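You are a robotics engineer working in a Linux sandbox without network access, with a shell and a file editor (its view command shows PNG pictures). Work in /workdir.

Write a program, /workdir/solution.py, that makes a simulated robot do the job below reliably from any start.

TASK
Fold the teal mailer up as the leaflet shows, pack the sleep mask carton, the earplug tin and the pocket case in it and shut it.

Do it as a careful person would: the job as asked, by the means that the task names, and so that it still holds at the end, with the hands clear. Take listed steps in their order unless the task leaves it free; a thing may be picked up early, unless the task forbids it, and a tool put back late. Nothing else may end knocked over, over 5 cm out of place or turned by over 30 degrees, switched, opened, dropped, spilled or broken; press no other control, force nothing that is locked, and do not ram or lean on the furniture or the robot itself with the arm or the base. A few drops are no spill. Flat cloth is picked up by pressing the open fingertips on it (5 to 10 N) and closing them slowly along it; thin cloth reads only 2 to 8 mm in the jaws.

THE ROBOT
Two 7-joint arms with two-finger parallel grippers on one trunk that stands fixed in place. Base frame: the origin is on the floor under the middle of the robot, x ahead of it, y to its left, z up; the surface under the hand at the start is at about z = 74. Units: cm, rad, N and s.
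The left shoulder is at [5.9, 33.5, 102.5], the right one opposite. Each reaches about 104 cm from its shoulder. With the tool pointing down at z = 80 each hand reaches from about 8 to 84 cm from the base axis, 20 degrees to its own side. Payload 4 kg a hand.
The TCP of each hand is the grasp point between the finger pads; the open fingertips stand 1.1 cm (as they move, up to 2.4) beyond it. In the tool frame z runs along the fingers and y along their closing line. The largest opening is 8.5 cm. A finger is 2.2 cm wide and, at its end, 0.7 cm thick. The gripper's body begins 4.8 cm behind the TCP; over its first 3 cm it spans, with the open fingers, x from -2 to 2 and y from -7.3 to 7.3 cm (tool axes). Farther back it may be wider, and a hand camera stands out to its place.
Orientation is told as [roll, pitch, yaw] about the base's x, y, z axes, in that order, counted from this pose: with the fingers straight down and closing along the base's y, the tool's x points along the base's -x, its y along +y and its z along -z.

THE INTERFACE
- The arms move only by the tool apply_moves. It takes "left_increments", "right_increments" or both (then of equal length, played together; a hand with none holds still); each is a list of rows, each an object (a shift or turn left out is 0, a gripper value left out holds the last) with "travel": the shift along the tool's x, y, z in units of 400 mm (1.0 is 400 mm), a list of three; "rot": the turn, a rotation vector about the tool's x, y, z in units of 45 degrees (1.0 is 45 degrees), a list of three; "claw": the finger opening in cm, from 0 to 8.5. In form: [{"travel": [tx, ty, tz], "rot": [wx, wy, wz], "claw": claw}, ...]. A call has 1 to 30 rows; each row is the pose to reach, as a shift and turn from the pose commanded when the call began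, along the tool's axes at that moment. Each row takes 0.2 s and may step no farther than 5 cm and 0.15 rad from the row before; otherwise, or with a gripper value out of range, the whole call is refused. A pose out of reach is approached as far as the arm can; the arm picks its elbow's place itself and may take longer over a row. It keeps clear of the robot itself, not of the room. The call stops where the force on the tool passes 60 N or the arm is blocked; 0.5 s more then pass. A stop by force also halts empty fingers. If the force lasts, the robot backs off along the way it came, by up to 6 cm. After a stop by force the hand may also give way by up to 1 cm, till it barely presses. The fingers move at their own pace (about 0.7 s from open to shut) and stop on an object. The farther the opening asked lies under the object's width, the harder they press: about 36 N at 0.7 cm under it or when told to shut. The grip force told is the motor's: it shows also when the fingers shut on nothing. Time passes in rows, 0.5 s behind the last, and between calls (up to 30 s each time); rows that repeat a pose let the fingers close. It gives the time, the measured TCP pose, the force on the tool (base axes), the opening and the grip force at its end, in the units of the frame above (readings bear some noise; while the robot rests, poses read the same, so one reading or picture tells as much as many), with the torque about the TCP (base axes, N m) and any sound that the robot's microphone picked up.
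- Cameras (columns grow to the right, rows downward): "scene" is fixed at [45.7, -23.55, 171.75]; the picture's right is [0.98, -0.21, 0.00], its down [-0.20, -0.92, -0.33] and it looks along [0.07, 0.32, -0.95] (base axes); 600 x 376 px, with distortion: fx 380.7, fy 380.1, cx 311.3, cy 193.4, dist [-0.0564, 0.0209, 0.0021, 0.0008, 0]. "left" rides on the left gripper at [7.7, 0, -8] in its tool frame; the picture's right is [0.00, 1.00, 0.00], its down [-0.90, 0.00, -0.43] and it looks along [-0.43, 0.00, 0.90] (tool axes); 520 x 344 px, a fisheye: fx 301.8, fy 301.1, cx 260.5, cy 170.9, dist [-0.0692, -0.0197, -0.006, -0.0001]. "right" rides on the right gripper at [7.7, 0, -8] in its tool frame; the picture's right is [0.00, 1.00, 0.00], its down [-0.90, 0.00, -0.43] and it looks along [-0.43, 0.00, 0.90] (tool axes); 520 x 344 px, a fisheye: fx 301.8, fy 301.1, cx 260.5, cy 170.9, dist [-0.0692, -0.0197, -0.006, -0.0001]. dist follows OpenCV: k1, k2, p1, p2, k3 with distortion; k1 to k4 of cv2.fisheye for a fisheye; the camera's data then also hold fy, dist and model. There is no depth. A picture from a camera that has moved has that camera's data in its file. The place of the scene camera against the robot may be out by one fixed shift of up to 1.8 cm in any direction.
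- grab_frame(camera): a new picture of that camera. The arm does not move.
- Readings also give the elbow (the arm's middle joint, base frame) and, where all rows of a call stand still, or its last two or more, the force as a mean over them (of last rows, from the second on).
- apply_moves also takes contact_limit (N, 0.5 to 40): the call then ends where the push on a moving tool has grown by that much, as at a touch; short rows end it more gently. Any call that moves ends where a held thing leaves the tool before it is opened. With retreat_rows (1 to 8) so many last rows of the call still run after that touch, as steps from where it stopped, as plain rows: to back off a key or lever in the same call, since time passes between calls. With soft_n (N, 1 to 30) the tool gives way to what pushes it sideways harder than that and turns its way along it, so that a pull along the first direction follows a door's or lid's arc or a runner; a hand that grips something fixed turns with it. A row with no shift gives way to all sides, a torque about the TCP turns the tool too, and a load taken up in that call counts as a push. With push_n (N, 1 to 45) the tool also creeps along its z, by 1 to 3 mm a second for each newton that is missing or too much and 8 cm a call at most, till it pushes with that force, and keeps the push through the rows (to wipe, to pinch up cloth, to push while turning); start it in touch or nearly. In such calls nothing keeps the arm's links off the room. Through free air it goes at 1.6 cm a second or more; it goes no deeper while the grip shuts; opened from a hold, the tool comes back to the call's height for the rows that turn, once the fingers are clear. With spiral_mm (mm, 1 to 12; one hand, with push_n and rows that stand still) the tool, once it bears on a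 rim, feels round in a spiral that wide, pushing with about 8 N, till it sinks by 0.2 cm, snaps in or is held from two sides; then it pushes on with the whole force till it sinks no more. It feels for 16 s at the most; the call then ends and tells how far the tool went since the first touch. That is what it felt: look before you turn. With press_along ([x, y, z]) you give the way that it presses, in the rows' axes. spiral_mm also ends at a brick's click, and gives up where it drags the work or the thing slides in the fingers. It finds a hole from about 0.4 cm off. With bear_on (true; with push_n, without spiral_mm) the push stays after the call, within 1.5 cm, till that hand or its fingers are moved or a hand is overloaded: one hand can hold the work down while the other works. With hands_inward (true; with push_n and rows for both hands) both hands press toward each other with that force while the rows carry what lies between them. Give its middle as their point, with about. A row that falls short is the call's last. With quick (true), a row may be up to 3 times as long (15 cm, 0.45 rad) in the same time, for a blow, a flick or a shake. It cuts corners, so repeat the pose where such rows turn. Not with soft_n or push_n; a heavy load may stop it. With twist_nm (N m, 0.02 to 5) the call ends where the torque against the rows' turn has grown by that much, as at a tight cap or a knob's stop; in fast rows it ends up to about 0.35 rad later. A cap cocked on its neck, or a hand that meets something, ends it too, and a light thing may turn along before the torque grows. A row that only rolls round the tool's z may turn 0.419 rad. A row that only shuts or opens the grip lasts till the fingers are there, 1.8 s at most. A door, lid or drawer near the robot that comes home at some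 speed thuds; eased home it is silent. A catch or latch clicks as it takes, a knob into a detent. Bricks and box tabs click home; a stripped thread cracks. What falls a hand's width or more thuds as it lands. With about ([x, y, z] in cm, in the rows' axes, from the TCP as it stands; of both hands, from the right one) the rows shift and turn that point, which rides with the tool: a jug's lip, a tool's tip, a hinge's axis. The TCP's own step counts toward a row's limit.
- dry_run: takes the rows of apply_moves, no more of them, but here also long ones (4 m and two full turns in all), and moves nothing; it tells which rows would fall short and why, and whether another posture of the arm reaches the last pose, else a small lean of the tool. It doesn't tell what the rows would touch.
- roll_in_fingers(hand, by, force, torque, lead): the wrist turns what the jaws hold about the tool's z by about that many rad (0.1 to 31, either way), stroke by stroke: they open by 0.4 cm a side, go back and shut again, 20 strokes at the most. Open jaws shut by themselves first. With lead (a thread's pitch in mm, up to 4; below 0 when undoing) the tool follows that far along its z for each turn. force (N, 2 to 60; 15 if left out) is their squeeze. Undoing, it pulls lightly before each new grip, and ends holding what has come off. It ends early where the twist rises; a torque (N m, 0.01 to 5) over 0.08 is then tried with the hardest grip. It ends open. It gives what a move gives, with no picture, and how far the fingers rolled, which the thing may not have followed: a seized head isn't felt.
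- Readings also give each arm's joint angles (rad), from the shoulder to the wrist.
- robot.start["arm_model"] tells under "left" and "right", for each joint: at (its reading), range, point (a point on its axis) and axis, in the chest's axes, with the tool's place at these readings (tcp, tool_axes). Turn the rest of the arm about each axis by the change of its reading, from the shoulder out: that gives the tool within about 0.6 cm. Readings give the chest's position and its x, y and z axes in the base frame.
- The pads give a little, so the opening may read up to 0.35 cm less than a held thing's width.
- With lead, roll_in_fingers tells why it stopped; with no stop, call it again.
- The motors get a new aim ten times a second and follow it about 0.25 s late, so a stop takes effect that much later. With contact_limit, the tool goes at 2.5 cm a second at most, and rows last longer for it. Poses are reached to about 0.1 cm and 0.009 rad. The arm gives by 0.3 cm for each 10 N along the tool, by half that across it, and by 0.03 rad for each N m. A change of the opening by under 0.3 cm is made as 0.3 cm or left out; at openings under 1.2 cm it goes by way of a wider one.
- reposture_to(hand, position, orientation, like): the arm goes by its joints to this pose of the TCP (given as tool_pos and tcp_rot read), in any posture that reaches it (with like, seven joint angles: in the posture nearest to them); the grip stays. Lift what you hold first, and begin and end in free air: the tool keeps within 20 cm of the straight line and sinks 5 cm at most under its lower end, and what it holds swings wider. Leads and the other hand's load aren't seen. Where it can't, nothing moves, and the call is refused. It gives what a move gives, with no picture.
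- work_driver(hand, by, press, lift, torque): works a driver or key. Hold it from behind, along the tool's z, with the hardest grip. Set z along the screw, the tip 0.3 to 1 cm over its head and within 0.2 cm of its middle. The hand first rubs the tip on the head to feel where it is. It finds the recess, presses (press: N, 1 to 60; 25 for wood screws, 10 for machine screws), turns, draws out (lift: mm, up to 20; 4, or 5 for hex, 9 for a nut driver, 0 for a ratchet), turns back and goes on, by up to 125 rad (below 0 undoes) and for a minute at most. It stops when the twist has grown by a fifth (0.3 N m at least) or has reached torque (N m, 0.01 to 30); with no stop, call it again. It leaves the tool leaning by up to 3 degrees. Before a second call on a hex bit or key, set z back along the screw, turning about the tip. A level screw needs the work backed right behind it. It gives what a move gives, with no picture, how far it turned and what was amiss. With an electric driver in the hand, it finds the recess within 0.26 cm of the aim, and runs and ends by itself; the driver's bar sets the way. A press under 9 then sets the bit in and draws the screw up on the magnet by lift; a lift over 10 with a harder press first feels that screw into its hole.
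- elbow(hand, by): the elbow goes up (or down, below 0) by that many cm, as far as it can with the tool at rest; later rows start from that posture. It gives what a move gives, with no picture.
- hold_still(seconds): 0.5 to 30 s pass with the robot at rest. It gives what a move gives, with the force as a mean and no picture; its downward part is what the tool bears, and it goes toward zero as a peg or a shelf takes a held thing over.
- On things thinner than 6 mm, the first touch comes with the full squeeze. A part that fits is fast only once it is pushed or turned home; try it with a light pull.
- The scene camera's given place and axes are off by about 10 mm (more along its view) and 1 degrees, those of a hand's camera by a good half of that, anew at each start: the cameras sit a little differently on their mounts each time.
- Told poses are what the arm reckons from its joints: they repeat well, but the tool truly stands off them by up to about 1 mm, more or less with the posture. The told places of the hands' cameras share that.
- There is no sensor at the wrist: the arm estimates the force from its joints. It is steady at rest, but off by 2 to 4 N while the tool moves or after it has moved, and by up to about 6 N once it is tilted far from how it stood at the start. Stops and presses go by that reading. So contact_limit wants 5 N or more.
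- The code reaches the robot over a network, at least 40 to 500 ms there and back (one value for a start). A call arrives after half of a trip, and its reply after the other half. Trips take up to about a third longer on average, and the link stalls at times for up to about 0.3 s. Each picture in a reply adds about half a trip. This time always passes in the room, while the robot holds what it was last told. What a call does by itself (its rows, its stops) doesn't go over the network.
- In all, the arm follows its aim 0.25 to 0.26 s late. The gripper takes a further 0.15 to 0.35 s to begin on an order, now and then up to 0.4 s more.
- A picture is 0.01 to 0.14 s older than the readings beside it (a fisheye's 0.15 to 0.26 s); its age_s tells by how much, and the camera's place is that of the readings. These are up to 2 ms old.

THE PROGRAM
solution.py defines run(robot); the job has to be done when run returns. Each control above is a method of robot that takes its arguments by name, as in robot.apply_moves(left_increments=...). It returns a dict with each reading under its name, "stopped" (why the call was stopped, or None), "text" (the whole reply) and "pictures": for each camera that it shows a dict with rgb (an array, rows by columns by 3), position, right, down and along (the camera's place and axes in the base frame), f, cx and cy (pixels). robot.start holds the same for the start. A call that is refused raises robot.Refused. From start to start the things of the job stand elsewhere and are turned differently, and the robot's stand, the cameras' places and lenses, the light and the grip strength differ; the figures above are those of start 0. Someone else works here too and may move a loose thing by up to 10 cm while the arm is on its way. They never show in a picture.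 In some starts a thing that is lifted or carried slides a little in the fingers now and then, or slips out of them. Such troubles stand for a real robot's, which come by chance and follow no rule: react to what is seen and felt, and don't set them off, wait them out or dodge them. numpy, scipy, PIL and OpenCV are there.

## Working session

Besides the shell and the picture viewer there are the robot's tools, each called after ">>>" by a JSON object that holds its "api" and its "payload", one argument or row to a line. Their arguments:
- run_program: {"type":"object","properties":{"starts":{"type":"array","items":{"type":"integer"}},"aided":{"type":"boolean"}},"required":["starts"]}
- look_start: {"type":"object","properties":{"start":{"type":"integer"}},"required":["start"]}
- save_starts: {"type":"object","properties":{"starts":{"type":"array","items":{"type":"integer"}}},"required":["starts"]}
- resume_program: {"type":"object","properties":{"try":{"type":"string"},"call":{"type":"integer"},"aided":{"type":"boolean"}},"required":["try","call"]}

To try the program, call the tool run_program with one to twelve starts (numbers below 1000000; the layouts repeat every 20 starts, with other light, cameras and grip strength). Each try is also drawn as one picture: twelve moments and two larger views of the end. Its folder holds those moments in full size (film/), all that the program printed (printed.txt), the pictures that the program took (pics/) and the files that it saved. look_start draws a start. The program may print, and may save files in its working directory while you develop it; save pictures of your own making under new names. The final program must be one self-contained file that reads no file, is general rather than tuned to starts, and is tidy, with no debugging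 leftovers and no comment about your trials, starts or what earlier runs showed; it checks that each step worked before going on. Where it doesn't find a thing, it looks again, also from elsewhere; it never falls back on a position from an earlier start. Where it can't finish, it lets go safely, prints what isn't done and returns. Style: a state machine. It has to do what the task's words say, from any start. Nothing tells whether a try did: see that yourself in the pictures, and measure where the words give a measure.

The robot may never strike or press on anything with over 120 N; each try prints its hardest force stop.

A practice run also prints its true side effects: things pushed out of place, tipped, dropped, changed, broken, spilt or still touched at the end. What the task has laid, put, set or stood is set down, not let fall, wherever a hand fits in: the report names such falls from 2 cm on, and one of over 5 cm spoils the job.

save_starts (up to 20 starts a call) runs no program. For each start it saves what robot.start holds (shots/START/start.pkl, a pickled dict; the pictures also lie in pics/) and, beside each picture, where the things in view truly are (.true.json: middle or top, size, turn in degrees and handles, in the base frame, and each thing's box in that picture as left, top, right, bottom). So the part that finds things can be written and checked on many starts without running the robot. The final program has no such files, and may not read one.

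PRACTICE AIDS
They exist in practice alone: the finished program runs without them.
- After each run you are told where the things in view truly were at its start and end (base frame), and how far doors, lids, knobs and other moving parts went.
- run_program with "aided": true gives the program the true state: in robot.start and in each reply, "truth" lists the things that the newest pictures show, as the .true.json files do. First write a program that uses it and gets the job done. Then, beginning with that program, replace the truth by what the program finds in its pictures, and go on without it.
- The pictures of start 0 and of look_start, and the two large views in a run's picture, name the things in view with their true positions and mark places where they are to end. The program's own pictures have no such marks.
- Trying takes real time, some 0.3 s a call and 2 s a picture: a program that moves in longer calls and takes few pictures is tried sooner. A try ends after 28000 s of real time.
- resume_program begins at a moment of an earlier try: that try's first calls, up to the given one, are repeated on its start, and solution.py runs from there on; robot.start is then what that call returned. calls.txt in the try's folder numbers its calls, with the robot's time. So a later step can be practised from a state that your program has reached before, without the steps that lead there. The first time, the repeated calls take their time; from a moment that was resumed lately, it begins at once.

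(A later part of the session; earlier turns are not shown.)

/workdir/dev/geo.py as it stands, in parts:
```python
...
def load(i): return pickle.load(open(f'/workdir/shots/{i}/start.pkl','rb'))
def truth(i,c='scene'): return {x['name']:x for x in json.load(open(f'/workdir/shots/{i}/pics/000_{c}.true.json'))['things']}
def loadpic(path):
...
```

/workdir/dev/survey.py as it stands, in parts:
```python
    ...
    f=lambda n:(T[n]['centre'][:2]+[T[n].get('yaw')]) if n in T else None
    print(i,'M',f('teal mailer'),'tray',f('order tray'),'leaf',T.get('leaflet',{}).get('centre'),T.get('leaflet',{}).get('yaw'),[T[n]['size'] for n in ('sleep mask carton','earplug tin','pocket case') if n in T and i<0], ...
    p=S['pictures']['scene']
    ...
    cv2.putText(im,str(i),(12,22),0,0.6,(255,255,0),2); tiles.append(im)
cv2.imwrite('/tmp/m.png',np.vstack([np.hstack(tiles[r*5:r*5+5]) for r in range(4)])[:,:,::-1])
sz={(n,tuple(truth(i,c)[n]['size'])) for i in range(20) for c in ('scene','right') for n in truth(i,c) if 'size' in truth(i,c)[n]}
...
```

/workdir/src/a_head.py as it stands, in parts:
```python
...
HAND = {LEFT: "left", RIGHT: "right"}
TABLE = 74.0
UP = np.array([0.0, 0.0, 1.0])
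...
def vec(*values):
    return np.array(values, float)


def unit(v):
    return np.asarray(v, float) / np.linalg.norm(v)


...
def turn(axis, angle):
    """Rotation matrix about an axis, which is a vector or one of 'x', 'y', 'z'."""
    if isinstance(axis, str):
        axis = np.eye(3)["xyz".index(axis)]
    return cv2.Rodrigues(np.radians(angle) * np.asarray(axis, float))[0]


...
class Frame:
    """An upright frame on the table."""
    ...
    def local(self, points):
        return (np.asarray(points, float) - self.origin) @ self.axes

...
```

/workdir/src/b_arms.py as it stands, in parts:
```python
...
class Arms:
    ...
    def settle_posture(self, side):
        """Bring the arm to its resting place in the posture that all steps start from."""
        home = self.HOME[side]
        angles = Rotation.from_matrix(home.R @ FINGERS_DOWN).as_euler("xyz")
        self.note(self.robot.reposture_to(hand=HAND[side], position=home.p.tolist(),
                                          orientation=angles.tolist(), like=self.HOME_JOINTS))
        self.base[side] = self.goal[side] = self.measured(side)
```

```bash
cd /workdir/src; cat > c_vision.py <<'EOF'
# ---------------------------------------------------------------- pictures

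class Picture:
    """A hand camera's picture, with the camera's place corrected by its mounting error."""

    def __init__(self, side, data, error):
        self.side, self.rgb = side, np.asarray(data["rgb"], np.float32)
        self.told = np.array(data["position"], float), np.array([data[k] for k in ("right", "down", "along")]).T
        self.focal, self.centre = vec(data["f"], data.get("fy", data["f"])), vec(data["cx"], data["cy"])
        self.dist = np.array(data["dist"], float)[:4]
        self.mount(error)
        red, green, blue = cv2.GaussianBlur(self.rgb, (0, 0), 0.8).transpose(2, 0, 1)
        self.light = (red + green + blue) / 3
        self.white = np.percentile(self.light, 90)
        hue = (np.minimum(green, 1.25 * blue) - red) / (green + red + 0.06 * self.white)
        self.teal = np.clip((hue - 0.1) / 0.14, 0, 1) * np.clip((1.5 * green - blue) / (0.2 * green + 1), 0, 1)

    def mount(self, error):
        position, axes = self.told
        self.position, self.axes = position + axes @ error[:3], axes @ cv2.Rodrigues(np.radians(error[3:]))[0]

    def project(self, points):
        c = (np.asarray(points, float) - self.position) @ self.axes
        radius = np.hypot(c[..., 0], c[..., 1]) + 1e-9
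        angle = np.minimum(np.arctan2(radius, c[..., 2]), 1.3)
        bent = angle * np.polyval(np.r_[self.dist[::-1], 1], angle ** 2)
        return c[..., :2] * (bent / radius)[..., None] * self.focal + self.centre

    def sees(self, pixels, margin=3):
        height, width = self.light.shape
        inside = np.all((pixels > margin) & (pixels < vec(width - 1, height - 1) - margin), axis=-1)
        return inside & (np.linalg.norm((pixels - self.centre) / self.focal, axis=-1) < 0.88)

    @staticmethod
    def sample(image, pixels):
        pixels = np.ascontiguousarray(pixels, np.float32)
        return cv2.remap(image, pixels[..., 0], pixels[..., 1], cv2.INTER_LINEAR, borderMode=cv2.BORDER_REPLICATE)

    def from_above(self, image, grid):
        """An image laid on a grid of points in the room, and where the picture covers that grid."""
        pixels = self.project(grid)
        return self.sample(image, pixels), self.sees(pixels)


def level_grid(xs, ys, z):
    x, y = np.meshgrid(xs, ys, indexing="ij")
    return np.stack([x, y, np.full(x.shape, z)], axis=-1)


# ---------------------------------------------------------------- the mailer's shape

CARD = 0.27
HALF_U, HALF_V = 5.65, 8.83          # the floor panel, from its middle to its creases
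WALL, EAR_V, LID, LID_V = 6.3, 8.5, 10.95, 7.7
RIM = WALL + CARD / 2                # height of the lid's crease

Panel = namedtuple("Panel", "parent hinge outward outline")


def cut_pattern():
    """The flat blank: each panel with its parent, a point of its crease, its direction and its convex outline."""
    def across(*half):
        return list(half) + [(u, -v) for u, v in reversed(half)]

    panels = {
        "floor": Panel(None, (0, 0), (1, 0), across((-HALF_U, HALF_V), (HALF_U, HALF_V))),
        "front": Panel("floor", (-HALF_U, 0), (-1, 0), across((-HALF_U, EAR_V), (-11.9, EAR_V))),
        "back": Panel("floor", (HALF_U, 0), (1, 0), across((HALF_U, EAR_V), (11.95, EAR_V))),
        "lid": Panel("back", (11.95, 0), (1, 0), across((11.95, LID_V), (22.9, LID_V))),
        "tuck": Panel("lid", (22.9, 0), (1, 0), across((22.9, 7.2), (26.5, 7.2), (27.9, 6.6), (28.5, 5.2))),
    }
    for side in HAND:
        def add(name, parent, hinge, outline):
            panels[name, side] = Panel(parent, (0, hinge * side), (0, side), [(u, v * side) for u, v in outline])

        for name, end in (("front", -1), ("back", 1)):
            add(name + " ear", name, EAR_V,
                [(u * end, v) for u, v in ((5.9, EAR_V), (5.9, 13.6), (10.05, 13.6), (11.6, 11.0), (11.6, EAR_V))])
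        add("outer", "floor", HALF_V, [(-5.5, HALF_V), (-5.5, 15.13), (5.5, 15.13), (5.5, HALF_V)])
        add("strip", ("outer", side), 15.13, [(-5.5, 15.13), (-5.5, 15.83), (5.5, 15.83), (5.5, 15.13)])
        add("inner", ("strip", side), 15.83, [(-5.2, 15.83), (-5.2, 22.0), (5.2, 22.0), (5.2, 15.83)])
        add("wing", "lid", LID_V,
            [(12.2, LID_V), (13.0, 10.0), (14.6, 11.9), (16.8, 12.9), (20.3, 12.9), (22.1, 11.0), (22.1, LID_V)])
    return {name: Panel(p.parent, vec(*p.hinge, 0), vec(*p.outward, 0), np.c_[p.outline, np.zeros(len(p.outline))])
            for name, p in panels.items()}


PANELS = cut_pattern()
POSE_KEYS = ("x", "y", "yaw")


def outline_samples(name, spacing):
    """Points along a panel's outline, the outward direction at each, and whether the card is cut there."""
    corners = PANELS[name].outline
    creases = [p for key, p in PANELS.items() if p.parent == name or (key == name and p.parent)]
    points, normals = [], []
    for a, b in zip(corners, np.roll(corners, -1, axis=0)):
        count = max(1, int(round(np.linalg.norm(b - a) / spacing)))
        normal = unit(np.cross(b - a, UP))
        points += [a + (b - a) * (i + 0.5) / count for i in range(count)]
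        normals += [normal * np.sign(normal @ (a - corners.mean(axis=0)))] * count
    points = np.array(points)
    cut = np.all([abs((points - p.hinge) @ p.outward) > 0.01 for p in creases], axis=0)
    return points, np.array(normals), cut


SAMPLES = {name: outline_samples(name, 0.7) for name in PANELS}
CONTOURS = {name: np.array([a + (b - a) * t for a, b in zip(p.outline, np.roll(p.outline, -1, axis=0))
                            for t in np.arange(0, 1, 1 / np.ceil(np.linalg.norm(b - a) / 5))])
            for name, p in PANELS.items()}


def place_panels(state):
    """For a state (x, y, yaw and the angle of each crease), each panel's rotation and shift from the flat blank."""
    placed = {"floor": (turn("z", state["yaw"]), vec(state["x"], state["y"], TABLE + CARD / 2))}
    for name, panel in PANELS.items():
        if panel.parent:
            R, t = placed[panel.parent]
            if state[name]:
                fold = turn((panel.outward[1], -panel.outward[0], 0), state[name])
                R, t = R @ fold, t + R @ (panel.hinge - fold @ panel.hinge)
            placed[name] = R, t
    return placed


def silhouette(picture, placed, scale=0.5):
    mask = np.zeros([int(n * scale) for n in picture.light.shape], np.uint8)
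    contours = [CONTOURS[name] @ R.T + t for name, (R, t) in placed.items()]
    pixels = np.round(((picture.project(np.vstack(contours)) + 0.5) * scale - 0.5) * 8).astype(np.int32)
    for polygon in np.split(pixels, np.cumsum([len(c) for c in contours])[:-1]):
        cv2.fillPoly(mask, [polygon], 1, shift=3)
    return mask


def hidden(points, eye, placed):
    """Which points some panel hides from the eye."""
    covered = np.zeros(len(points), bool)
    for name, (R, t) in placed.items():
        p, e = (points - t) @ R, (eye - t) @ R
        crosses = (p[:, 2] * e[2] < 0) & (abs(p[:, 2]) > 0.05)
        hits = p[crosses] + (e - p[crosses]) * (p[crosses, 2] / (p[crosses, 2] - e[2]))[:, None]
        corners = PANELS[name].outline
        edges, to_hits = np.roll(corners, -1, axis=0) - corners, hits[:, None] - corners
        turns = edges[:, 0] * to_hits[..., 1] - edges[:, 1] * to_hits[..., 0]
        covered[crosses] |= np.all(turns > 0, axis=1) | np.all(turns < 0, axis=1)
    return covered


# ---------------------------------------------------------------- fitting the shape to pictures

def evidence(picture):
    """Per pixel, at half size: positive on teal, negative on bright ground, nearly neutral on the dark fingers."""
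    bright = np.clip((picture.light / picture.white - 0.25) / 0.2, 0.12, 1)
    return cv2.resize(picture.teal - (1 - picture.teal) * bright, None, fx=0.5, fy=0.5, interpolation=cv2.INTER_AREA)


def fit_outline(pictures, state, spans):
    """Search each key of `spans` within that distance of its value, so that the silhouette covers just the teal."""
    maps, start, state = [evidence(p) for p in pictures], state, dict(state)

    def score(trial):
        placed = place_panels(trial)
        cover = sum(cv2.sumElems(m * silhouette(p, placed))[0] for p, m in zip(pictures, maps))
        return cover - 25 * sum(((trial[k] - start[k]) / spans[k]) ** 2 for k in spans)

    best = score(state)
    for width in (1.0, 0.5, 0.25, 0.1):
        for key, span in spans.items():
            for value in state[key] + span * width * np.delete(np.linspace(-1, 1, 9), 4):
                trial = {**state, key: value}
                if abs(value - start[key]) <= 1.3 * span and (gain := score(trial)) > best:
                    state, best = trial, gain
    return state, best


def match_edges(picture, placed, reach):
    """Where the teal ends near each visible edge: (panel, points on it, pixels, normals, weights) for each panel."""
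    mask = silhouette(picture, placed, 1.0)
    steps = np.arange(-reach - 2, reach + 2.5, 0.5)
    matches = []
    for name, (R, t) in placed.items():
        points, normals, cut = SAMPLES[name]
        face = points + UP * CARD / 2 * np.sign(((picture.position - t) @ R)[2])
        world, outward = face @ R.T + t, normals @ R.T
        pixels = picture.project(world)
        along = picture.project(world + 0.1 * np.cross(R[:, 2], outward)) - pixels
        across = along[:, ::-1] * vec(1, -1) / (np.linalg.norm(along, axis=1, keepdims=True) + 1e-9)
        inward = np.sum((picture.project(world - outward) - pixels) * across, axis=1)
        across *= -np.sign(inward)[:, None]
        cut_face = np.sum((picture.project((2 * points - face) @ R.T + t) - pixels) * across, axis=1)
        free = picture.sample(mask, (pixels + 3 * across)[None])[0] == 0
        use = picture.sees(pixels) & (abs(inward) > 1.5) & (free | (cut & (cut_face > 1.5)))
        use &= ~hidden(world, picture.position, placed)
        if not use.any():
            continue
        teal = picture.sample(picture.teal, pixels[use, None] + across[use, None] * steps[:, None])
        drop = (teal[:, :-8] + teal[:, 1:-7] + teal[:, 2:-6] - teal[:, 6:-2] - teal[:, 7:-1] - teal[:, 8:]) / 3
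        liked = drop * (1 - 0.4 * (steps[4:-4] / reach) ** 2)
        near = abs(steps[4:-4] - steps[4:-4][liked.argmax(axis=1), None]) <= 2
        weight = np.maximum(drop, 0) ** 2 * near + 1e-9
        offset = np.sum(weight * steps[4:-4], axis=1) / weight.sum(axis=1)
        found = np.max(drop * near, axis=1) > 0.4
        matches.append((name, face[use], pixels[use] + across[use] * offset[:, None], across[use], found))
    return matches


def fit_edges(pictures, state, spans, errors=None, reaches=(10, 7, 5, 3, 3)):
    """Refine the keys of `spans` on the card's edges; with `errors`, also the cameras' mounting errors.

    Returns the state and, for each panel, the share of its expected edge points that were found in place.
    """
    keys = list(spans)
    cameras = list(errors or ())
    values = np.r_[[state[k] for k in keys], [e for side in cameras for e in errors[side]]]
    start, sigma = values.copy(), np.r_[[spans[k] for k in keys], ([0.5] * 3 + [0.6] * 3) * len(cameras)]

    def apply(v):
        for picture in pictures if cameras else ():
            picture.mount(v[len(keys):].reshape(-1, 6)[cameras.index(picture.side)])
        return place_panels({**state, **dict(zip(keys, v))})

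    def misses(v):
        placed = apply(v)
        return np.concatenate([np.zeros(0)] + [
            np.sum((picture.project(face @ placed[name][0].T + placed[name][1]) - pixels) * across, axis=1)
            for picture, (name, face, pixels, across, _) in matches])

    for reach in reaches:
        placed = apply(values)
        matches = [(picture, match) for picture in pictures for match in match_edges(picture, placed, reach)]
        found = np.concatenate([np.zeros(0, bool)] + [match[4] for _, match in matches])
        miss = misses(values)
        jacobian = np.array([(misses(values + 0.02 * d) - miss) / 0.02 for d in np.eye(len(values))]).T
        change = np.zeros(len(values))
        for _ in range(6):
            weight = 0.25 * found / (1 + ((miss + jacobian @ change) / (0.3 * reach)) ** 2) ** 2
            change = -np.linalg.solve((jacobian.T * weight) @ jacobian + np.diag(sigma ** -2.0),
                                      (jacobian.T * weight) @ miss + (values - start) / sigma ** 2)
        values = values + change
    good = found & (abs(misses(values)) < 2)
    names = [match[0] for _, match in matches for _ in match[4]]
    support = {name: good[[n == name for n in names]] for name in PANELS}
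    for i, side in enumerate(cameras):
        errors[side] = values[len(keys):].reshape(-1, 6)[i]
    return {**state, **dict(zip(keys, values))}, support


def flat_blank(x=0.0, y=0.0, yaw=0.0):
    return {"x": x, "y": y, "yaw": yaw, **{name: 0.0 for name in PANELS if name != "floor"}}


def find_mailer(pictures, state):
    """Search the whole table for a mailer folded as in `state`. Returns a rough state, or None."""
    grid = level_grid(np.arange(10, 90, 0.5), np.arange(-45, 80, 0.5), TABLE + CARD)
    teal = np.max([np.multiply(*p.from_above(p.teal, grid)) for p in pictures], axis=0) > 0.5
    count, labels, stats, _ = cv2.connectedComponentsWithStats(teal.astype(np.uint8))
    if count < 2 or stats[1:, cv2.CC_STAT_AREA].max() < 400:
        return None
    middle = grid[labels == 1 + stats[1:, cv2.CC_STAT_AREA].argmax()].mean(axis=0)
    trials = []
    for yaw in range(-180, 180, 30):
        placed = place_panels({**state, "x": 0.0, "y": 0.0, "yaw": yaw})
        offset = np.vstack([SAMPLES[name][0] @ R.T + t for name, (R, t) in placed.items()]).mean(axis=0)
        trial = {**state, "x": middle[0] - offset[0], "y": middle[1] - offset[1], "yaw": yaw}
        trials.append(fit_outline(pictures, trial, {"yaw": 18, "x": 5, "y": 5}))
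    return fit_outline(pictures, max(trials, key=lambda trial: trial[1])[0], {"yaw": 8, "x": 3, "y": 3})[0]


EOF
cd ..; cat > dev/vt.py <<'EOF'
import sys,glob,json,time
exec(''.join(open(f'/workdir/src/{f}.py').read() for f in ('a_head','b_arms','c_vision')))
np.set_printoptions(precision=2,suppress=True,linewidth=200)
def loadpic(f,err=None):
    d=json.load(open(f[:-4]+'.json')); d['rgb']=cv2.imread(f)[:,:,::-1]; s=1 if 'left' in f.split('/')[-1] else -1
    p=Picture(s,d,np.zeros(6) if err is None else np.array(err[s])); p.file=f; return p
def draw(p,state,edges=True):
    im=np.clip((p.rgb[:,:,::-1]/p.white)**0.8*215,0,255).astype('u1').copy(); pl=place_panels(state)
    for n,(R,t) in pl.items():
        P=outline_samples(n,0.35)[0]@R.T+t; v=~hidden(P,p.position,pl)
        for q in p.project(P[v]): cv2.circle(im,(int(round(q[0])),int(round(q[1]))),0,(0,0,255),-1)
    if edges:
        for n,face,px,ac,found in match_edges(p,pl,3):
            for q,f in zip(px,found): cv2.circle(im,(int(round(q[0])),int(round(q[1]))),1,(0,255,255) if f else (255,0,255),-1)
    cv2.putText(im,p.file.split('/')[-1][:-4],(4,14),0,0.5,(0,255,255),1)
    return im
def sheet(ims,cols,out='/tmp/m.png',sc=1):
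    ims=list(ims)
    while len(ims)%cols: ims.append(np.zeros_like(ims[0]))
    im=np.vstack([np.hstack(ims[i:i+cols]) for i in range(0,len(ims),cols)])
    cv2.imwrite(out,im if sc==1 else cv2.resize(im,None,fx=sc,fy=sc,interpolation=cv2.INTER_AREA))
EOF
cat > dev/t1.py <<'EOF'
from vt import *
for r in sorted(glob.glob('/workdir/runs/053_*')):
    fs=[f for f in sorted(glob.glob(r+'/pics/*.png')) if '000_' not in f]; P=[loadpic(f) for f in fs]
    m=json.load(open(r+'/truth.json'))['teal mailer']; t0=time.time()
    s=find_mailer(P[:2],flat_blank()); t1=time.time()
    E={1:np.zeros(6),-1:np.zeros(6)}
    s2,sup=fit_edges(P,s,{'x':3,'y':3,'yaw':5},E,(16,12,8,5,3,3))
    print(r[-8:],m['centre'],m['yaw']+90,vec(*[s[k] for k in POSE_KEYS]),vec(*[s2[k] for k in POSE_KEYS]),E[1],E[-1],np.concatenate(list(sup.values())).mean().round(2),f'{t1-t0:.1f} {time.time()-t1:.1f}')
    for p in P: print('    ',vec(*[fit_edges([p],s2,{'x':3,'y':3,'yaw':5})[0][k]-s2[k] for k in POSE_KEYS]),end='')
    print()
sheet([draw(p,s2) for p in P[:2]+P[3:7]],3)
EOF
cd dev; python3 t1.py
```

```text
3_start0 [48.2, 17.0, 74.1] 16.0 [48.05 16.58 15.38] [48.21 16.97 15.69] [ 0.08  0.23 -0.7  -0.07  0.22  0.05] [ 0.16  0.2  -0.63 -0.14  0.43  0.17] 0.9 0.4 1.0
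     [ 0.03 -0.06  0.08]     [-0.06  0.24  0.02]     [-0.01  0.04  0.02]     [-0.01  0.    0.12]     [ 0.01  0.02 -0.1 ]     [ 0.01 -0.02  0.  ]     [-0.03  0.01 -0.16]     [ 0.02 -0.04 -0.02]
_start15 [38.7, 20.5, 74.1] -28.0 [ 39.66  19.98 -28.9 ] [ 38.74  20.51 -27.75] [ 0.36 -0.83 -1.84  0.1   0.68 -0.56] [-0.04 -0.05 -0.8  -0.2   0.    0.35] 0.89 0.5 1.1
     [ 0.09 -0.15 -0.11]     [0.04 0.12 0.01]     [ 0.03  0.07 -0.26]     [ 0.01 -0.03 -0.12]     [-0.03 -0.02  0.02]     [ 0.01 -0.02 -0.03]     [-0.01  0.02  0.  ]     [-0.    0.01  0.08]
3_start4 [36.3, 22.9, 74.1] -17.0 [ 35.41  22.66 -16.88] [ 36.24  23.   -16.97] [ 0.2   0.45  0.66 -0.31 -0.16 -0.1 ] [-0.16  0.44 -1.03 -0.8  -0.17  0.27] 0.88 0.5 1.0
     [-0.   -0.08  0.12]     [ 0.01  0.45 -0.18]     [0.02 0.07 0.01]     [0.03 0.08 0.03]     [ 0.05 -0.02 -0.12]     [-0.09  0.03 -0.11]     [-0.05 -0.11  0.02]     [-0.03 -0.01 -0.18]
3_start6 [41.0, 30.4, 74.1] 4.0 [40.82 30.52  2.88] [40.9  30.34  3.75] [-0.12  0.43 -0.55  0.16 -0.11 -0.35] [ 0.34  0.26 -0.18 -0.73 -0.08 -0.45] 0.94 0.5 1.0
     [-0.   -0.01  0.01]     [0.06 0.15 0.07]     [0.05 0.01 0.  ]     [ 0.   -0.05 -0.03]     [-0.   -0.03  0.02]     [-0.03 -0.    0.02]     [-0.   -0.01 -0.01]     [-0.01  0.05  0.07]
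```

View /tmp/m.png

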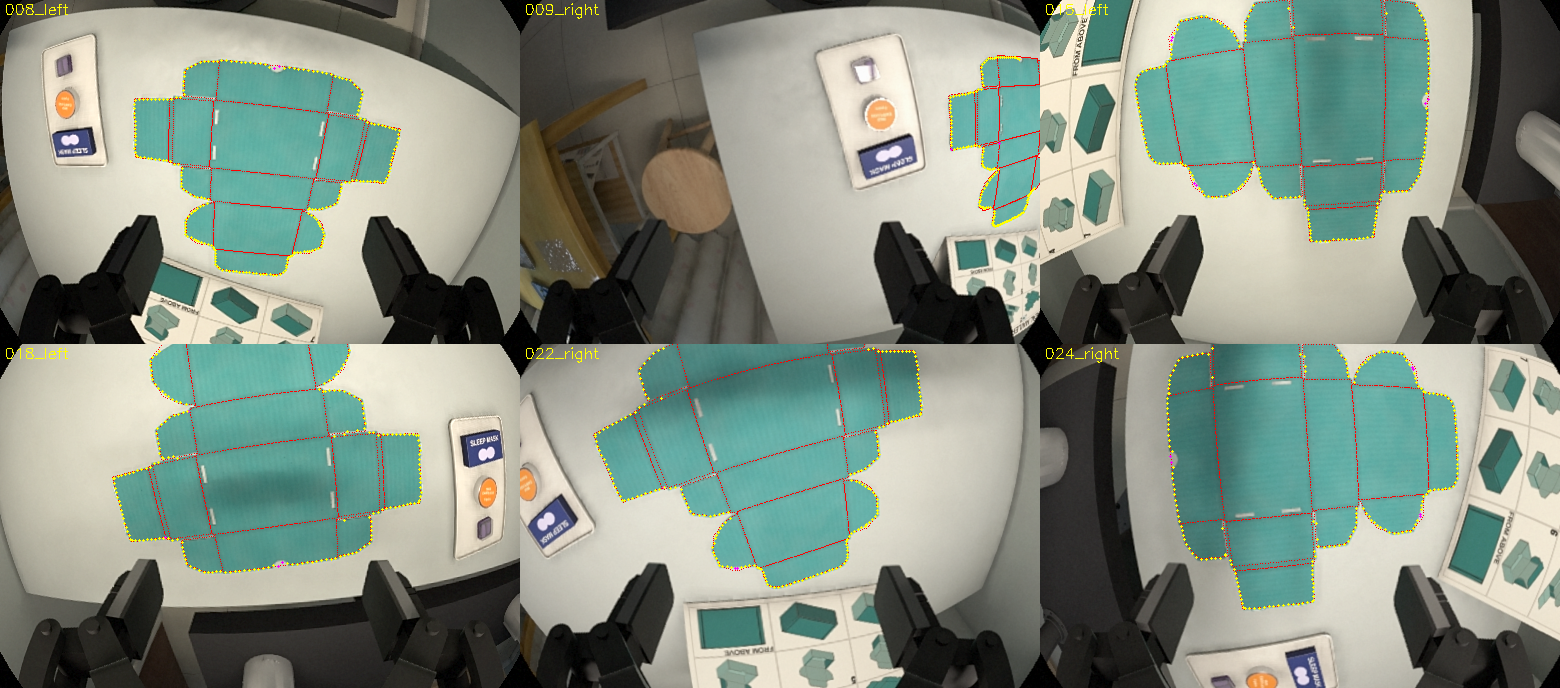

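```bash
cd /workdir/src; python3 - <<'EOF'
s=open('c_vision.py').read()
s=s.replace("""        self.light = (red + green + blue) / 3
""","""        self.light, self.greener = (red + green + blue) / 3, green - red
""")
s=s.replace("""        teal = picture.sample(picture.teal, pixels[use, None] + across[use, None] * steps[:, None])
""","""        lines = pixels[use, None] + across[use, None] * steps[:, None]
        teal, greener = picture.sample(picture.teal, lines), picture.sample(picture.greener, lines)
""")
s=s.replace("""        weight = np.maximum(drop, 0) ** 2 * near + 1e-9
""","""        weight = np.maximum(greener[:, 3:-5] - greener[:, 5:-3], 0) ** 3 * near + 1e-9 * near
""")
open('c_vision.py','w').write(s)
EOF
cd ../dev; cat > t2.py <<'EOF'
from vt import *
acc=[];cen={}
for r in sorted(glob.glob('/workdir/runs/053_*')):
    fs=[f for f in sorted(glob.glob(r+'/pics/*.png')) if '000_' not in f]; P=[loadpic(f) for f in fs]
    T=json.load(open(r+'/truth.json')); m=T['teal mailer']
    s=find_mailer(P[:2],flat_blank()); E={1:np.zeros(6),-1:np.zeros(6)}
    s2,sup=fit_edges(P,s,{'x':3,'y':3,'yaw':5},E,(16,12,8,5,3,3)); print(m['centre'],vec(*[s2[k] for k in POSE_KEYS]),E[1],E[-1])
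    F=Frame(s2['x'],s2['y'],s2['yaw'])
    for n,t in T.items():
        if 'now' in t: q=F.local(t['centre']); cen.setdefault(n.replace('left ','').replace('right ',''),[]).append([q[0],abs(q[1])])
    for p in P[2:]:
        s3=fit_edges([p],s2,{'x':3,'y':3,'yaw':5})[0]; F=Frame(s3['x'],s3['y'],s3['yaw'])
        for sd in (1,-1):
            g=level_grid(np.arange(30,-13.5,-1/32),sd*np.arange(0,24,1/32),0.27); im,ok=p.from_above(p.greener/(p.light+5),F.world(g)); ok&=p.from_above(p.light/p.white,F.world(g))[0]>0.3
            acc.append((im*ok,ok))
for n,v in cen.items(): print(n,np.mean(v,0),len(v))
im=sum(a for a,b in acc)/(sum(b*1. for a,b in acc)+1e-6); im=np.clip(im/np.percentile(im,95)*200+30,0,255).astype('u1'); im=cv2.cvtColor(im,cv2.COLOR_GRAY2BGR)
for n,p in PANELS.items(): cv2.polylines(im,[np.round(np.c_[p.outline[:,1]*32,(30-p.outline[:,0])*32]).astype('i4')],True,(0,0,255),1)
for u in range(-13,30):
    for v in range(24): cv2.circle(im,(v*32,(30-u)*32),1,(255,128,0),-1)
im=np.ascontiguousarray(np.rot90(im))
for u in range(-12,30,2): cv2.putText(im,str(u),((30-u)*32-6,12),0,0.4,(0,255,255),1)
for v in range(2,24,2): cv2.putText(im,str(v),(2,768-v*32+4),0,0.4,(0,255,255),1)
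cv2.imwrite('/tmp/m.png',im)
EOF
python3 t2.py
```

```text
[48.2, 17.0, 74.1] [48.19 16.99 15.56] [ 0.08  0.17 -0.38 -0.09  0.2   0.15] [ 0.17  0.24 -0.35  0.    0.38  0.3 ]
[38.7, 20.5, 74.1] [ 38.75  20.49 -27.72] [ 0.4  -0.91 -1.4   0.13  0.63 -0.64] [-0.01 -0.11 -0.54 -0.2   0.02  0.34]
[36.3, 22.9, 74.1] [ 36.24  23.01 -16.98] [ 0.2   0.43  0.97 -0.26 -0.18 -0.08] [-0.14  0.37 -0.68 -0.77 -0.21  0.23]
[41.0, 30.4, 74.1] [40.9  30.34  3.81] [-0.04  0.41 -0.28  0.18 -0.18 -0.44] [ 0.22  0.27  0.04 -0.63  0.09 -0.47]
teal mailer front ear [-8.62 11.  ] 8
teal mailer wall top [ 0.03 15.49] 8
teal mailer outer wall [ 0.05 11.98] 8
teal mailer inner wall [ 0.01 18.91] 6
teal mailer front wall [-8.72  0.07] 4
teal mailer back ear [ 8.71 11.  ] 8
teal mailer back wall [8.87 0.04] 4
teal mailer lid [17.5   0.04] 4
teal mailer lid wing [17.53 10.03] 8
```

View /tmp/m.png

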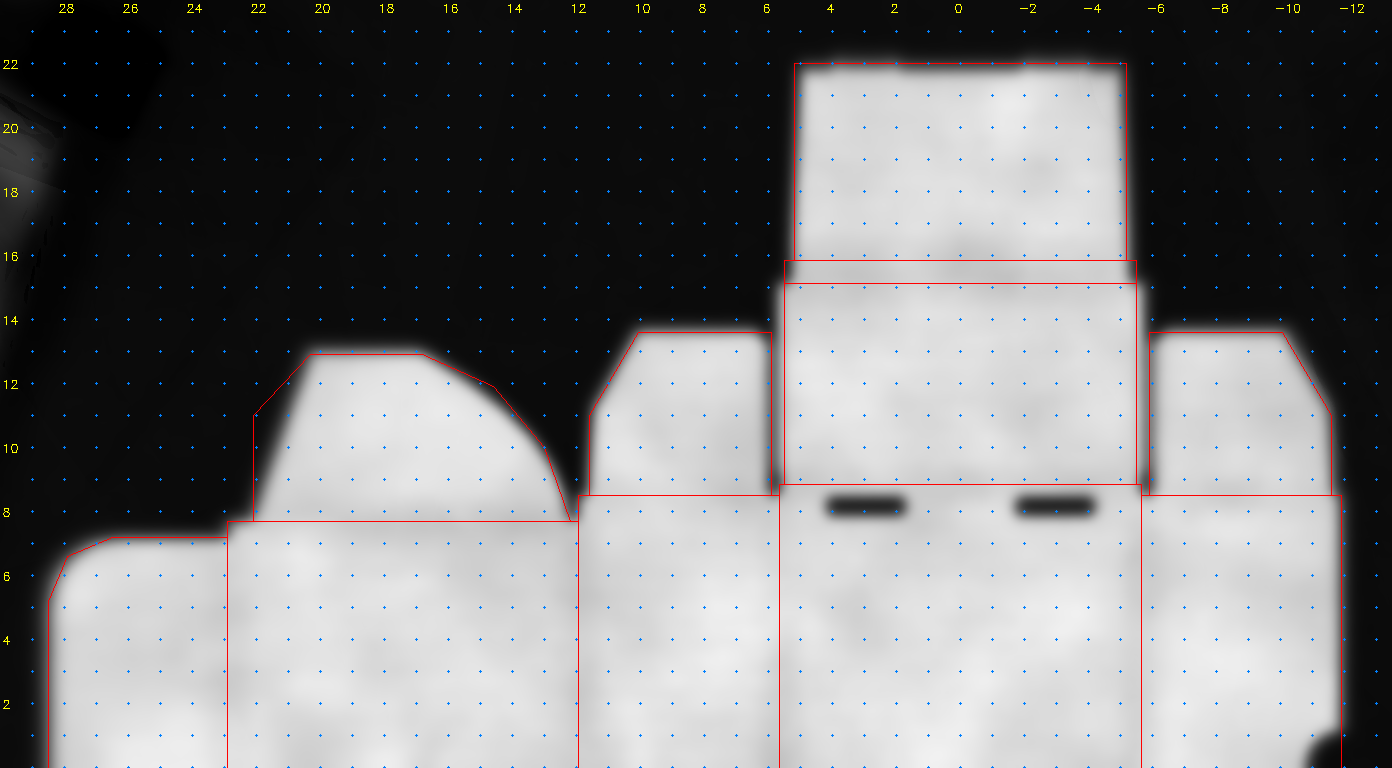

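```bash
cd /workdir/src; python3 - <<'EOF'
s=open('c_vision.py').read()
s=s.replace("[(-5.5, HALF_V), (-5.5, 15.13), (5.5, 15.13), (5.5, HALF_V)]","[(-5.65, HALF_V), (-5.65, 15.13), (5.65, 15.13), (5.65, HALF_V)]")
s=s.replace("[(-5.5, 15.13), (-5.5, 15.83), (5.5, 15.83), (5.5, 15.13)]","[(-5.2, 15.13), (-5.2, 15.83), (5.2, 15.83), (5.2, 15.13)]")
s=s.replace("[(-5.2, 15.83), (-5.2, 22.0), (5.2, 22.0), (5.2, 15.83)]","[(-5.2, 15.83), (-5.1, 22.0), (5.1, 22.0), (5.2, 15.83)]")
s=s.replace("""        add("wing", "lid", LID_V,
            [(12.2, LID_V), (13.0, 10.0), (14.6, 11.9), (16.8, 12.9), (20.3, 12.9), (22.1, 11.0), (22.1, LID_V)])""","""        add("wing", "lid", LID_V, [(12.3, LID_V), (13.1, 9.9), (14.8, 11.85), (16.8, 12.95), (20.3, 12.95), (22.1, LID_V)])""")
s=s.replace("(5.9, 13.6), (10.05, 13.6)","(5.9, 13.65), (10.1, 13.65)")
open('c_vision.py','w').write(s)
EOF
cd ../dev; python3 t2.py | head -4; cat > t3.py <<'EOF'
from vt import *
ims=[]
for i in range(20):
    T={t['name']:t for c in ('scene','left','right') for t in json.load(open(f'/workdir/shots/{i}/pics/000_{c}.true.json'))['things']}
    if not all(n in T for n in('earplug tin','pocket case')): continue
    p=loadpic(f'/workdir/shots/{i}/pics/000_right.png'); c=np.array(T['earplug tin']['centre']); d=np.array(T['pocket case']['centre'])-c
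    F=Frame(c[0],c[1],np.degrees(np.arctan2(d[1],d[0])))
    im,ok=p.from_above(p.rgb,F.world(level_grid(np.arange(-8,8,.1),np.arange(-14,14,.1),2.2)[...,[1,0,2]]))
    im=np.clip(im[:,:,::-1]*ok[...,None],0,255).astype('u1').copy(); cv2.putText(im,str(i),(4,14),0,0.5,(0,255,255),1); ims.append(im)
sheet(ims,5)
EOF
python3 t3.py
```

```text
[48.2, 17.0, 74.1] [48.19 17.   15.54] [ 0.04  0.18 -0.37 -0.08  0.23  0.17] [ 0.15  0.27 -0.34  0.04  0.39  0.3 ]
[38.7, 20.5, 74.1] [ 38.75  20.48 -27.67] [ 0.31 -0.98 -1.41  0.06  0.74 -0.67] [ 0.03 -0.14 -0.54 -0.23 -0.02  0.33]
[36.3, 22.9, 74.1] [ 36.24  23.01 -16.97] [ 0.18  0.45  0.99 -0.22 -0.16 -0.09] [-0.11  0.36 -0.67 -0.78 -0.23  0.22]
[41.0, 30.4, 74.1] [40.9  30.34  3.82] [-0.1   0.45 -0.28  0.24 -0.1  -0.43] [ 0.25  0.29  0.03 -0.6   0.05 -0.47]
```

View /tmp/m.png

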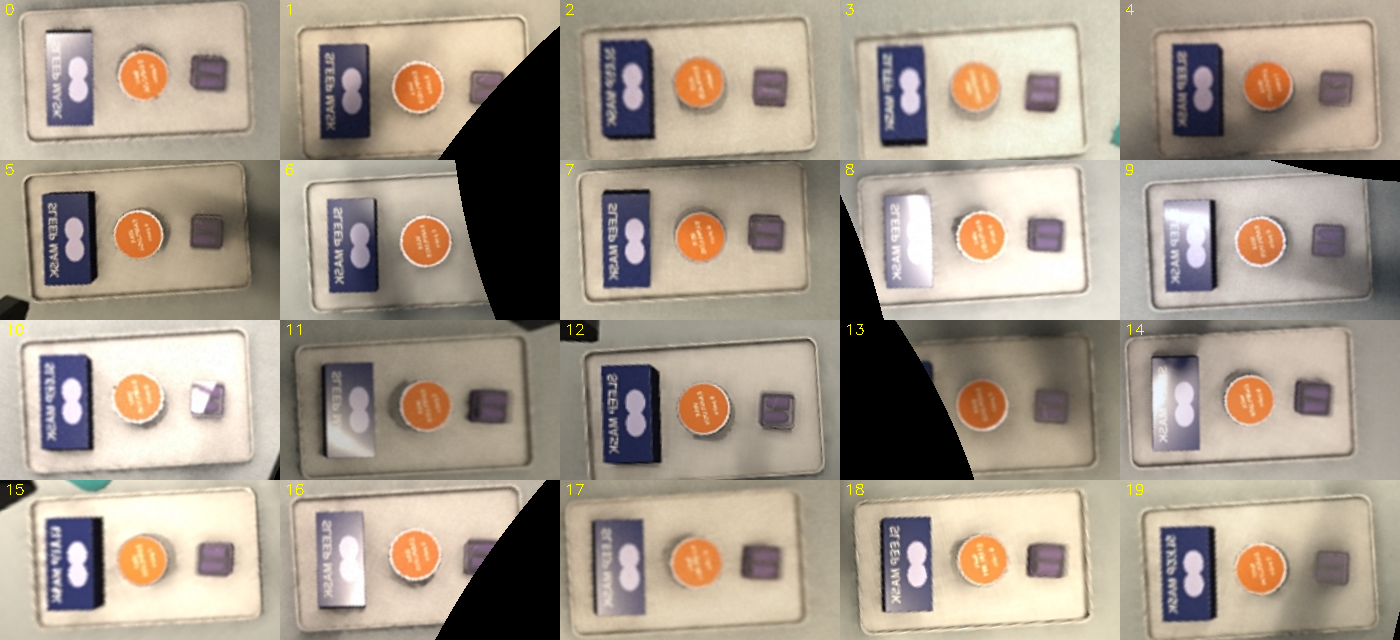

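```bash
cd /workdir && ls && cat src/a_head.py && cat src/b_arms.py
```

```text
dev
pics
runs
shots
solution.py
src
start0
tmp
"""Fold the teal mailer, pack three things in it and shut it.

Lengths are in cm and angles in degrees. A side is +1 (left) or -1 (right) and also names that hand.
The mailer's frame has its origin on the table under the middle of the floor panel, u toward the lid,
v to the left and z up.
"""
import re
from collections import namedtuple

import cv2
import numpy as np
from scipy.spatial.transform import Rotation

LEFT, RIGHT = 1, -1
HAND = {LEFT: "left", RIGHT: "right"}
TABLE = 74.0
UP = np.array([0.0, 0.0, 1.0])
FINGERS_DOWN = np.diag([-1.0, 1.0, -1.0])
SHUT_TIP = (0.0, 0.0, 2.4)

Pose = namedtuple("Pose", "p R claw")


class Trouble(Exception):
    """A step did not work; the state machine looks again and repeats it."""


# ---------------------------------------------------------------- geometry

def vec(*values):
    return np.array(values, float)


def unit(v):
    return np.asarray(v, float) / np.linalg.norm(v)


def cos_sin(angle):
    return np.cos(np.radians(angle)), np.sin(np.radians(angle))


def wrap(angle, period=360.0):
    return (angle + period / 2) % period - period / 2


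def turn(axis, angle):
    """Rotation matrix about an axis, which is a vector or one of 'x', 'y', 'z'."""
    if isinstance(axis, str):
        axis = np.eye(3)["xyz".index(axis)]
    return cv2.Rodrigues(np.radians(angle) * np.asarray(axis, float))[0]


def tool(twist, ahead=0.0, left=0.0):
    """Fingers down, twisted about the vertical, the wrist leaning ahead and to the left."""
    return cv2.Rodrigues(np.radians(vec(-left, ahead, 0)))[0] @ turn("z", twist) @ FINGERS_DOWN


def tip_length(opening):
    """How far the fingertips stand beyond the TCP at an opening."""
    return np.sqrt(5.75 ** 2 - (opening / 2 - 0.57) ** 2) - 3.32


class Frame:
    """An upright frame on the table."""

    def __init__(self, x=0.0, y=0.0, yaw=0.0):
        self.origin, self.yaw, self.axes = vec(x, y, TABLE), yaw, turn("z", yaw)

    def world(self, points):
        return self.origin + np.asarray(points, float) @ self.axes.T

    def local(self, points):
        return (np.asarray(points, float) - self.origin) @ self.axes

    def pose(self, point, R, claw=None, at=SHUT_TIP):
        """The pose that brings the tool's point `at` to a point of this frame."""
        R = self.axes @ R
        return Pose(self.world(point) - R @ np.asarray(at, float), R, claw)


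# ---------------------------------------------------------------- arms

def lean_and_twist(side, R):
    """An orientation as lean (a rotation vector) and twist, counted so that the wrist can follow."""
    back = -R[:, 2]
    axis = np.cross(UP, back)
    size = np.linalg.norm(axis)
    lean = axis / size * np.arctan2(size, back[2]) if size > 1e-9 else np.zeros(3)
    flat = cv2.Rodrigues(-lean)[0] @ R @ FINGERS_DOWN
    twist = side * np.degrees(np.arctan2(flat[1, 0], flat[0, 0]))
    return np.r_[lean, np.radians(side * ((twist + 62) % 360 - 62))]


def shoulder(side):
    return vec(5.9, 33.5 * side, 102.5)


def within_reach(side, place, make):
    """make(ahead, left) with the least lean toward the shoulder that leaves the arm some slack."""
    toward = unit((shoulder(side) - place)[:2])
    for lean in range(0, 50, 3):
        pose = make(*(lean * toward))
        if np.linalg.norm(pose.p - 31 * pose.R[:, 2] - shoulder(side)) < 68:
            break
    return pose


class Arms:
    """Moves both hands through lists of poses."""

    HOME = {LEFT: Pose(vec(41, 50, 102), tool(90), None), RIGHT: Pose(vec(43, -38, 102), tool(-90), None)}
    HOME_JOINTS = [-0.55, 0.3, -0.3, 1.7, 0.1, 1.2, 1.9]

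    def __init__(self, robot):
        self.robot, self.reply, self.clicks = robot, robot.start, 0
        self.base = {side: self.measured(side) for side in HAND}
        self.goal = dict(self.base)

    def measured(self, side):
        R = Rotation.from_euler("xyz", self.reply[HAND[side] + "_tcp_rot"]).as_matrix() @ FINGERS_DOWN
        return Pose(np.array(self.reply[HAND[side] + "_tool_pos"], float), R, None)

    def point(self, side, at=SHUT_TIP):
        pose = self.measured(side)
        return pose.p + pose.R @ np.asarray(at, float)

    def opening(self, side):
        return self.reply[HAND[side] + "_opening"]

    def force(self, side):
        return np.array(self.reply[HAND[side] + "_force"], float)

    def note(self, reply):
        self.reply = reply
        self.clicks += sum(line.count("click") for line in reply["text"].splitlines() if "heard" in line)
        return reply

    def path(self, side, keys, step, pace):
        p, R = self.base[side][:2]
        rows = []
        for key in keys:
            a, b = lean_and_twist(side, R), lean_and_twist(side, key.R)
            count = max(1, int(np.ceil(max(np.linalg.norm(key.p - p) / step, np.linalg.norm(b - a) / pace) - 1e-6)))
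            for part in np.arange(1, count + 1) / count:
                mid = a + (b - a) * part
                Q = cv2.Rodrigues(mid[:3])[0] @ turn("z", np.degrees(mid[3])) @ FINGERS_DOWN
                rows.append(Pose(p + (key.p - p) * part, Q, key.claw))
            p, R = key[:2]
        return rows

    def increments(self, side, rows):
        p, R = self.base[side][:2]
        return [dict(travel=(R.T @ (row.p - p) / 40).tolist(),
                     rot=(Rotation.from_matrix(R.T @ row.R).as_rotvec() / (np.pi / 4)).tolist(),
                     **({} if row.claw is None else {"claw": float(np.clip(row.claw, 0, 8.5))})) for row in rows]

    def play(self, keys, step=4.0, pace=0.12, carrying=False, **options):
        """Take each hand in `keys` through its poses. Returns why it stopped early, or None.

        A grip that is loosened on purpose also ends a call; unless something is carried, the rest is played then.
        """
        paths = {side: self.path(side, poses, step, pace) for side, poses in keys.items()}
        self.goal.update({side: Pose(*path[-1][:2], None) for side, path in paths.items()})
        done, length = 0, max(map(len, paths.values()))
        while done < length:
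            for side in HAND:
                if side not in paths and self.base[side].p is not self.goal[side].p:
                    paths[side] = [self.goal[side]]
            count = min(30, length - done)
            rows = {side: [path[min(i, len(path) - 1)] for i in range(done, done + count)]
                    for side, path in paths.items()}
            self.note(self.robot.apply_moves(
                **{HAND[side] + "_increments": self.increments(side, rows[side]) for side in rows}, **options))
            why = self.reply["stopped"]
            if not why and "approached as far as" in self.reply["text"]:
                why = "out of reach"
            if not why:
                self.base.update({side: rows[side][-1] for side in rows})
                done += count
                continue
            self.base = {side: self.measured(side) for side in HAND}
            if "left the tool" in why and not carrying:
                row = re.search(r"in row (\d+)", self.reply["text"])
                done += int(row.group(1)) - 1 if row else 0
                for side in paths:
                    rest = paths[side][min(done, len(paths[side]) - 1):]
                    paths[side] = self.path(side, rest, step, pace)
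                done, length = 0, max(map(len, paths.values()))
                continue
            self.goal.update({side: self.base[side] for side in keys})
            if carrying or "contact_limit" in options:
                return why
            raise Trouble(why)
        return None

    def move(self, side, *keys, **options):
        return self.play({side: keys}, **options)

    def shift(self, side, by, claw=None):
        """The hand's present goal, shifted."""
        return Pose(self.goal[side].p + by, self.goal[side].R, claw)

    def grip(self, side, claw):
        self.move(side, self.shift(side, 0, claw))
        return self.opening(side)

    def way_home(self, side):
        """Straight up to a safe height, then over to the hand's resting place."""
        return [self.shift(side, UP * max(0.0, TABLE + 27 - self.goal[side].p[2])), self.HOME[side]]

    def rest(self, *sides):
        self.play({side: self.way_home(side) for side in sides})

    def settle_posture(self, side):
        """Bring the arm to its resting place in the posture that all steps start from."""
        home = self.HOME[side]
        angles = Rotation.from_matrix(home.R @ FINGERS_DOWN).as_euler("xyz")
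        self.note(self.robot.reposture_to(hand=HAND[side], position=home.p.tolist(),
                                          orientation=angles.tolist(), like=self.HOME_JOINTS))
        self.base[side] = self.goal[side] = self.measured(side)
```

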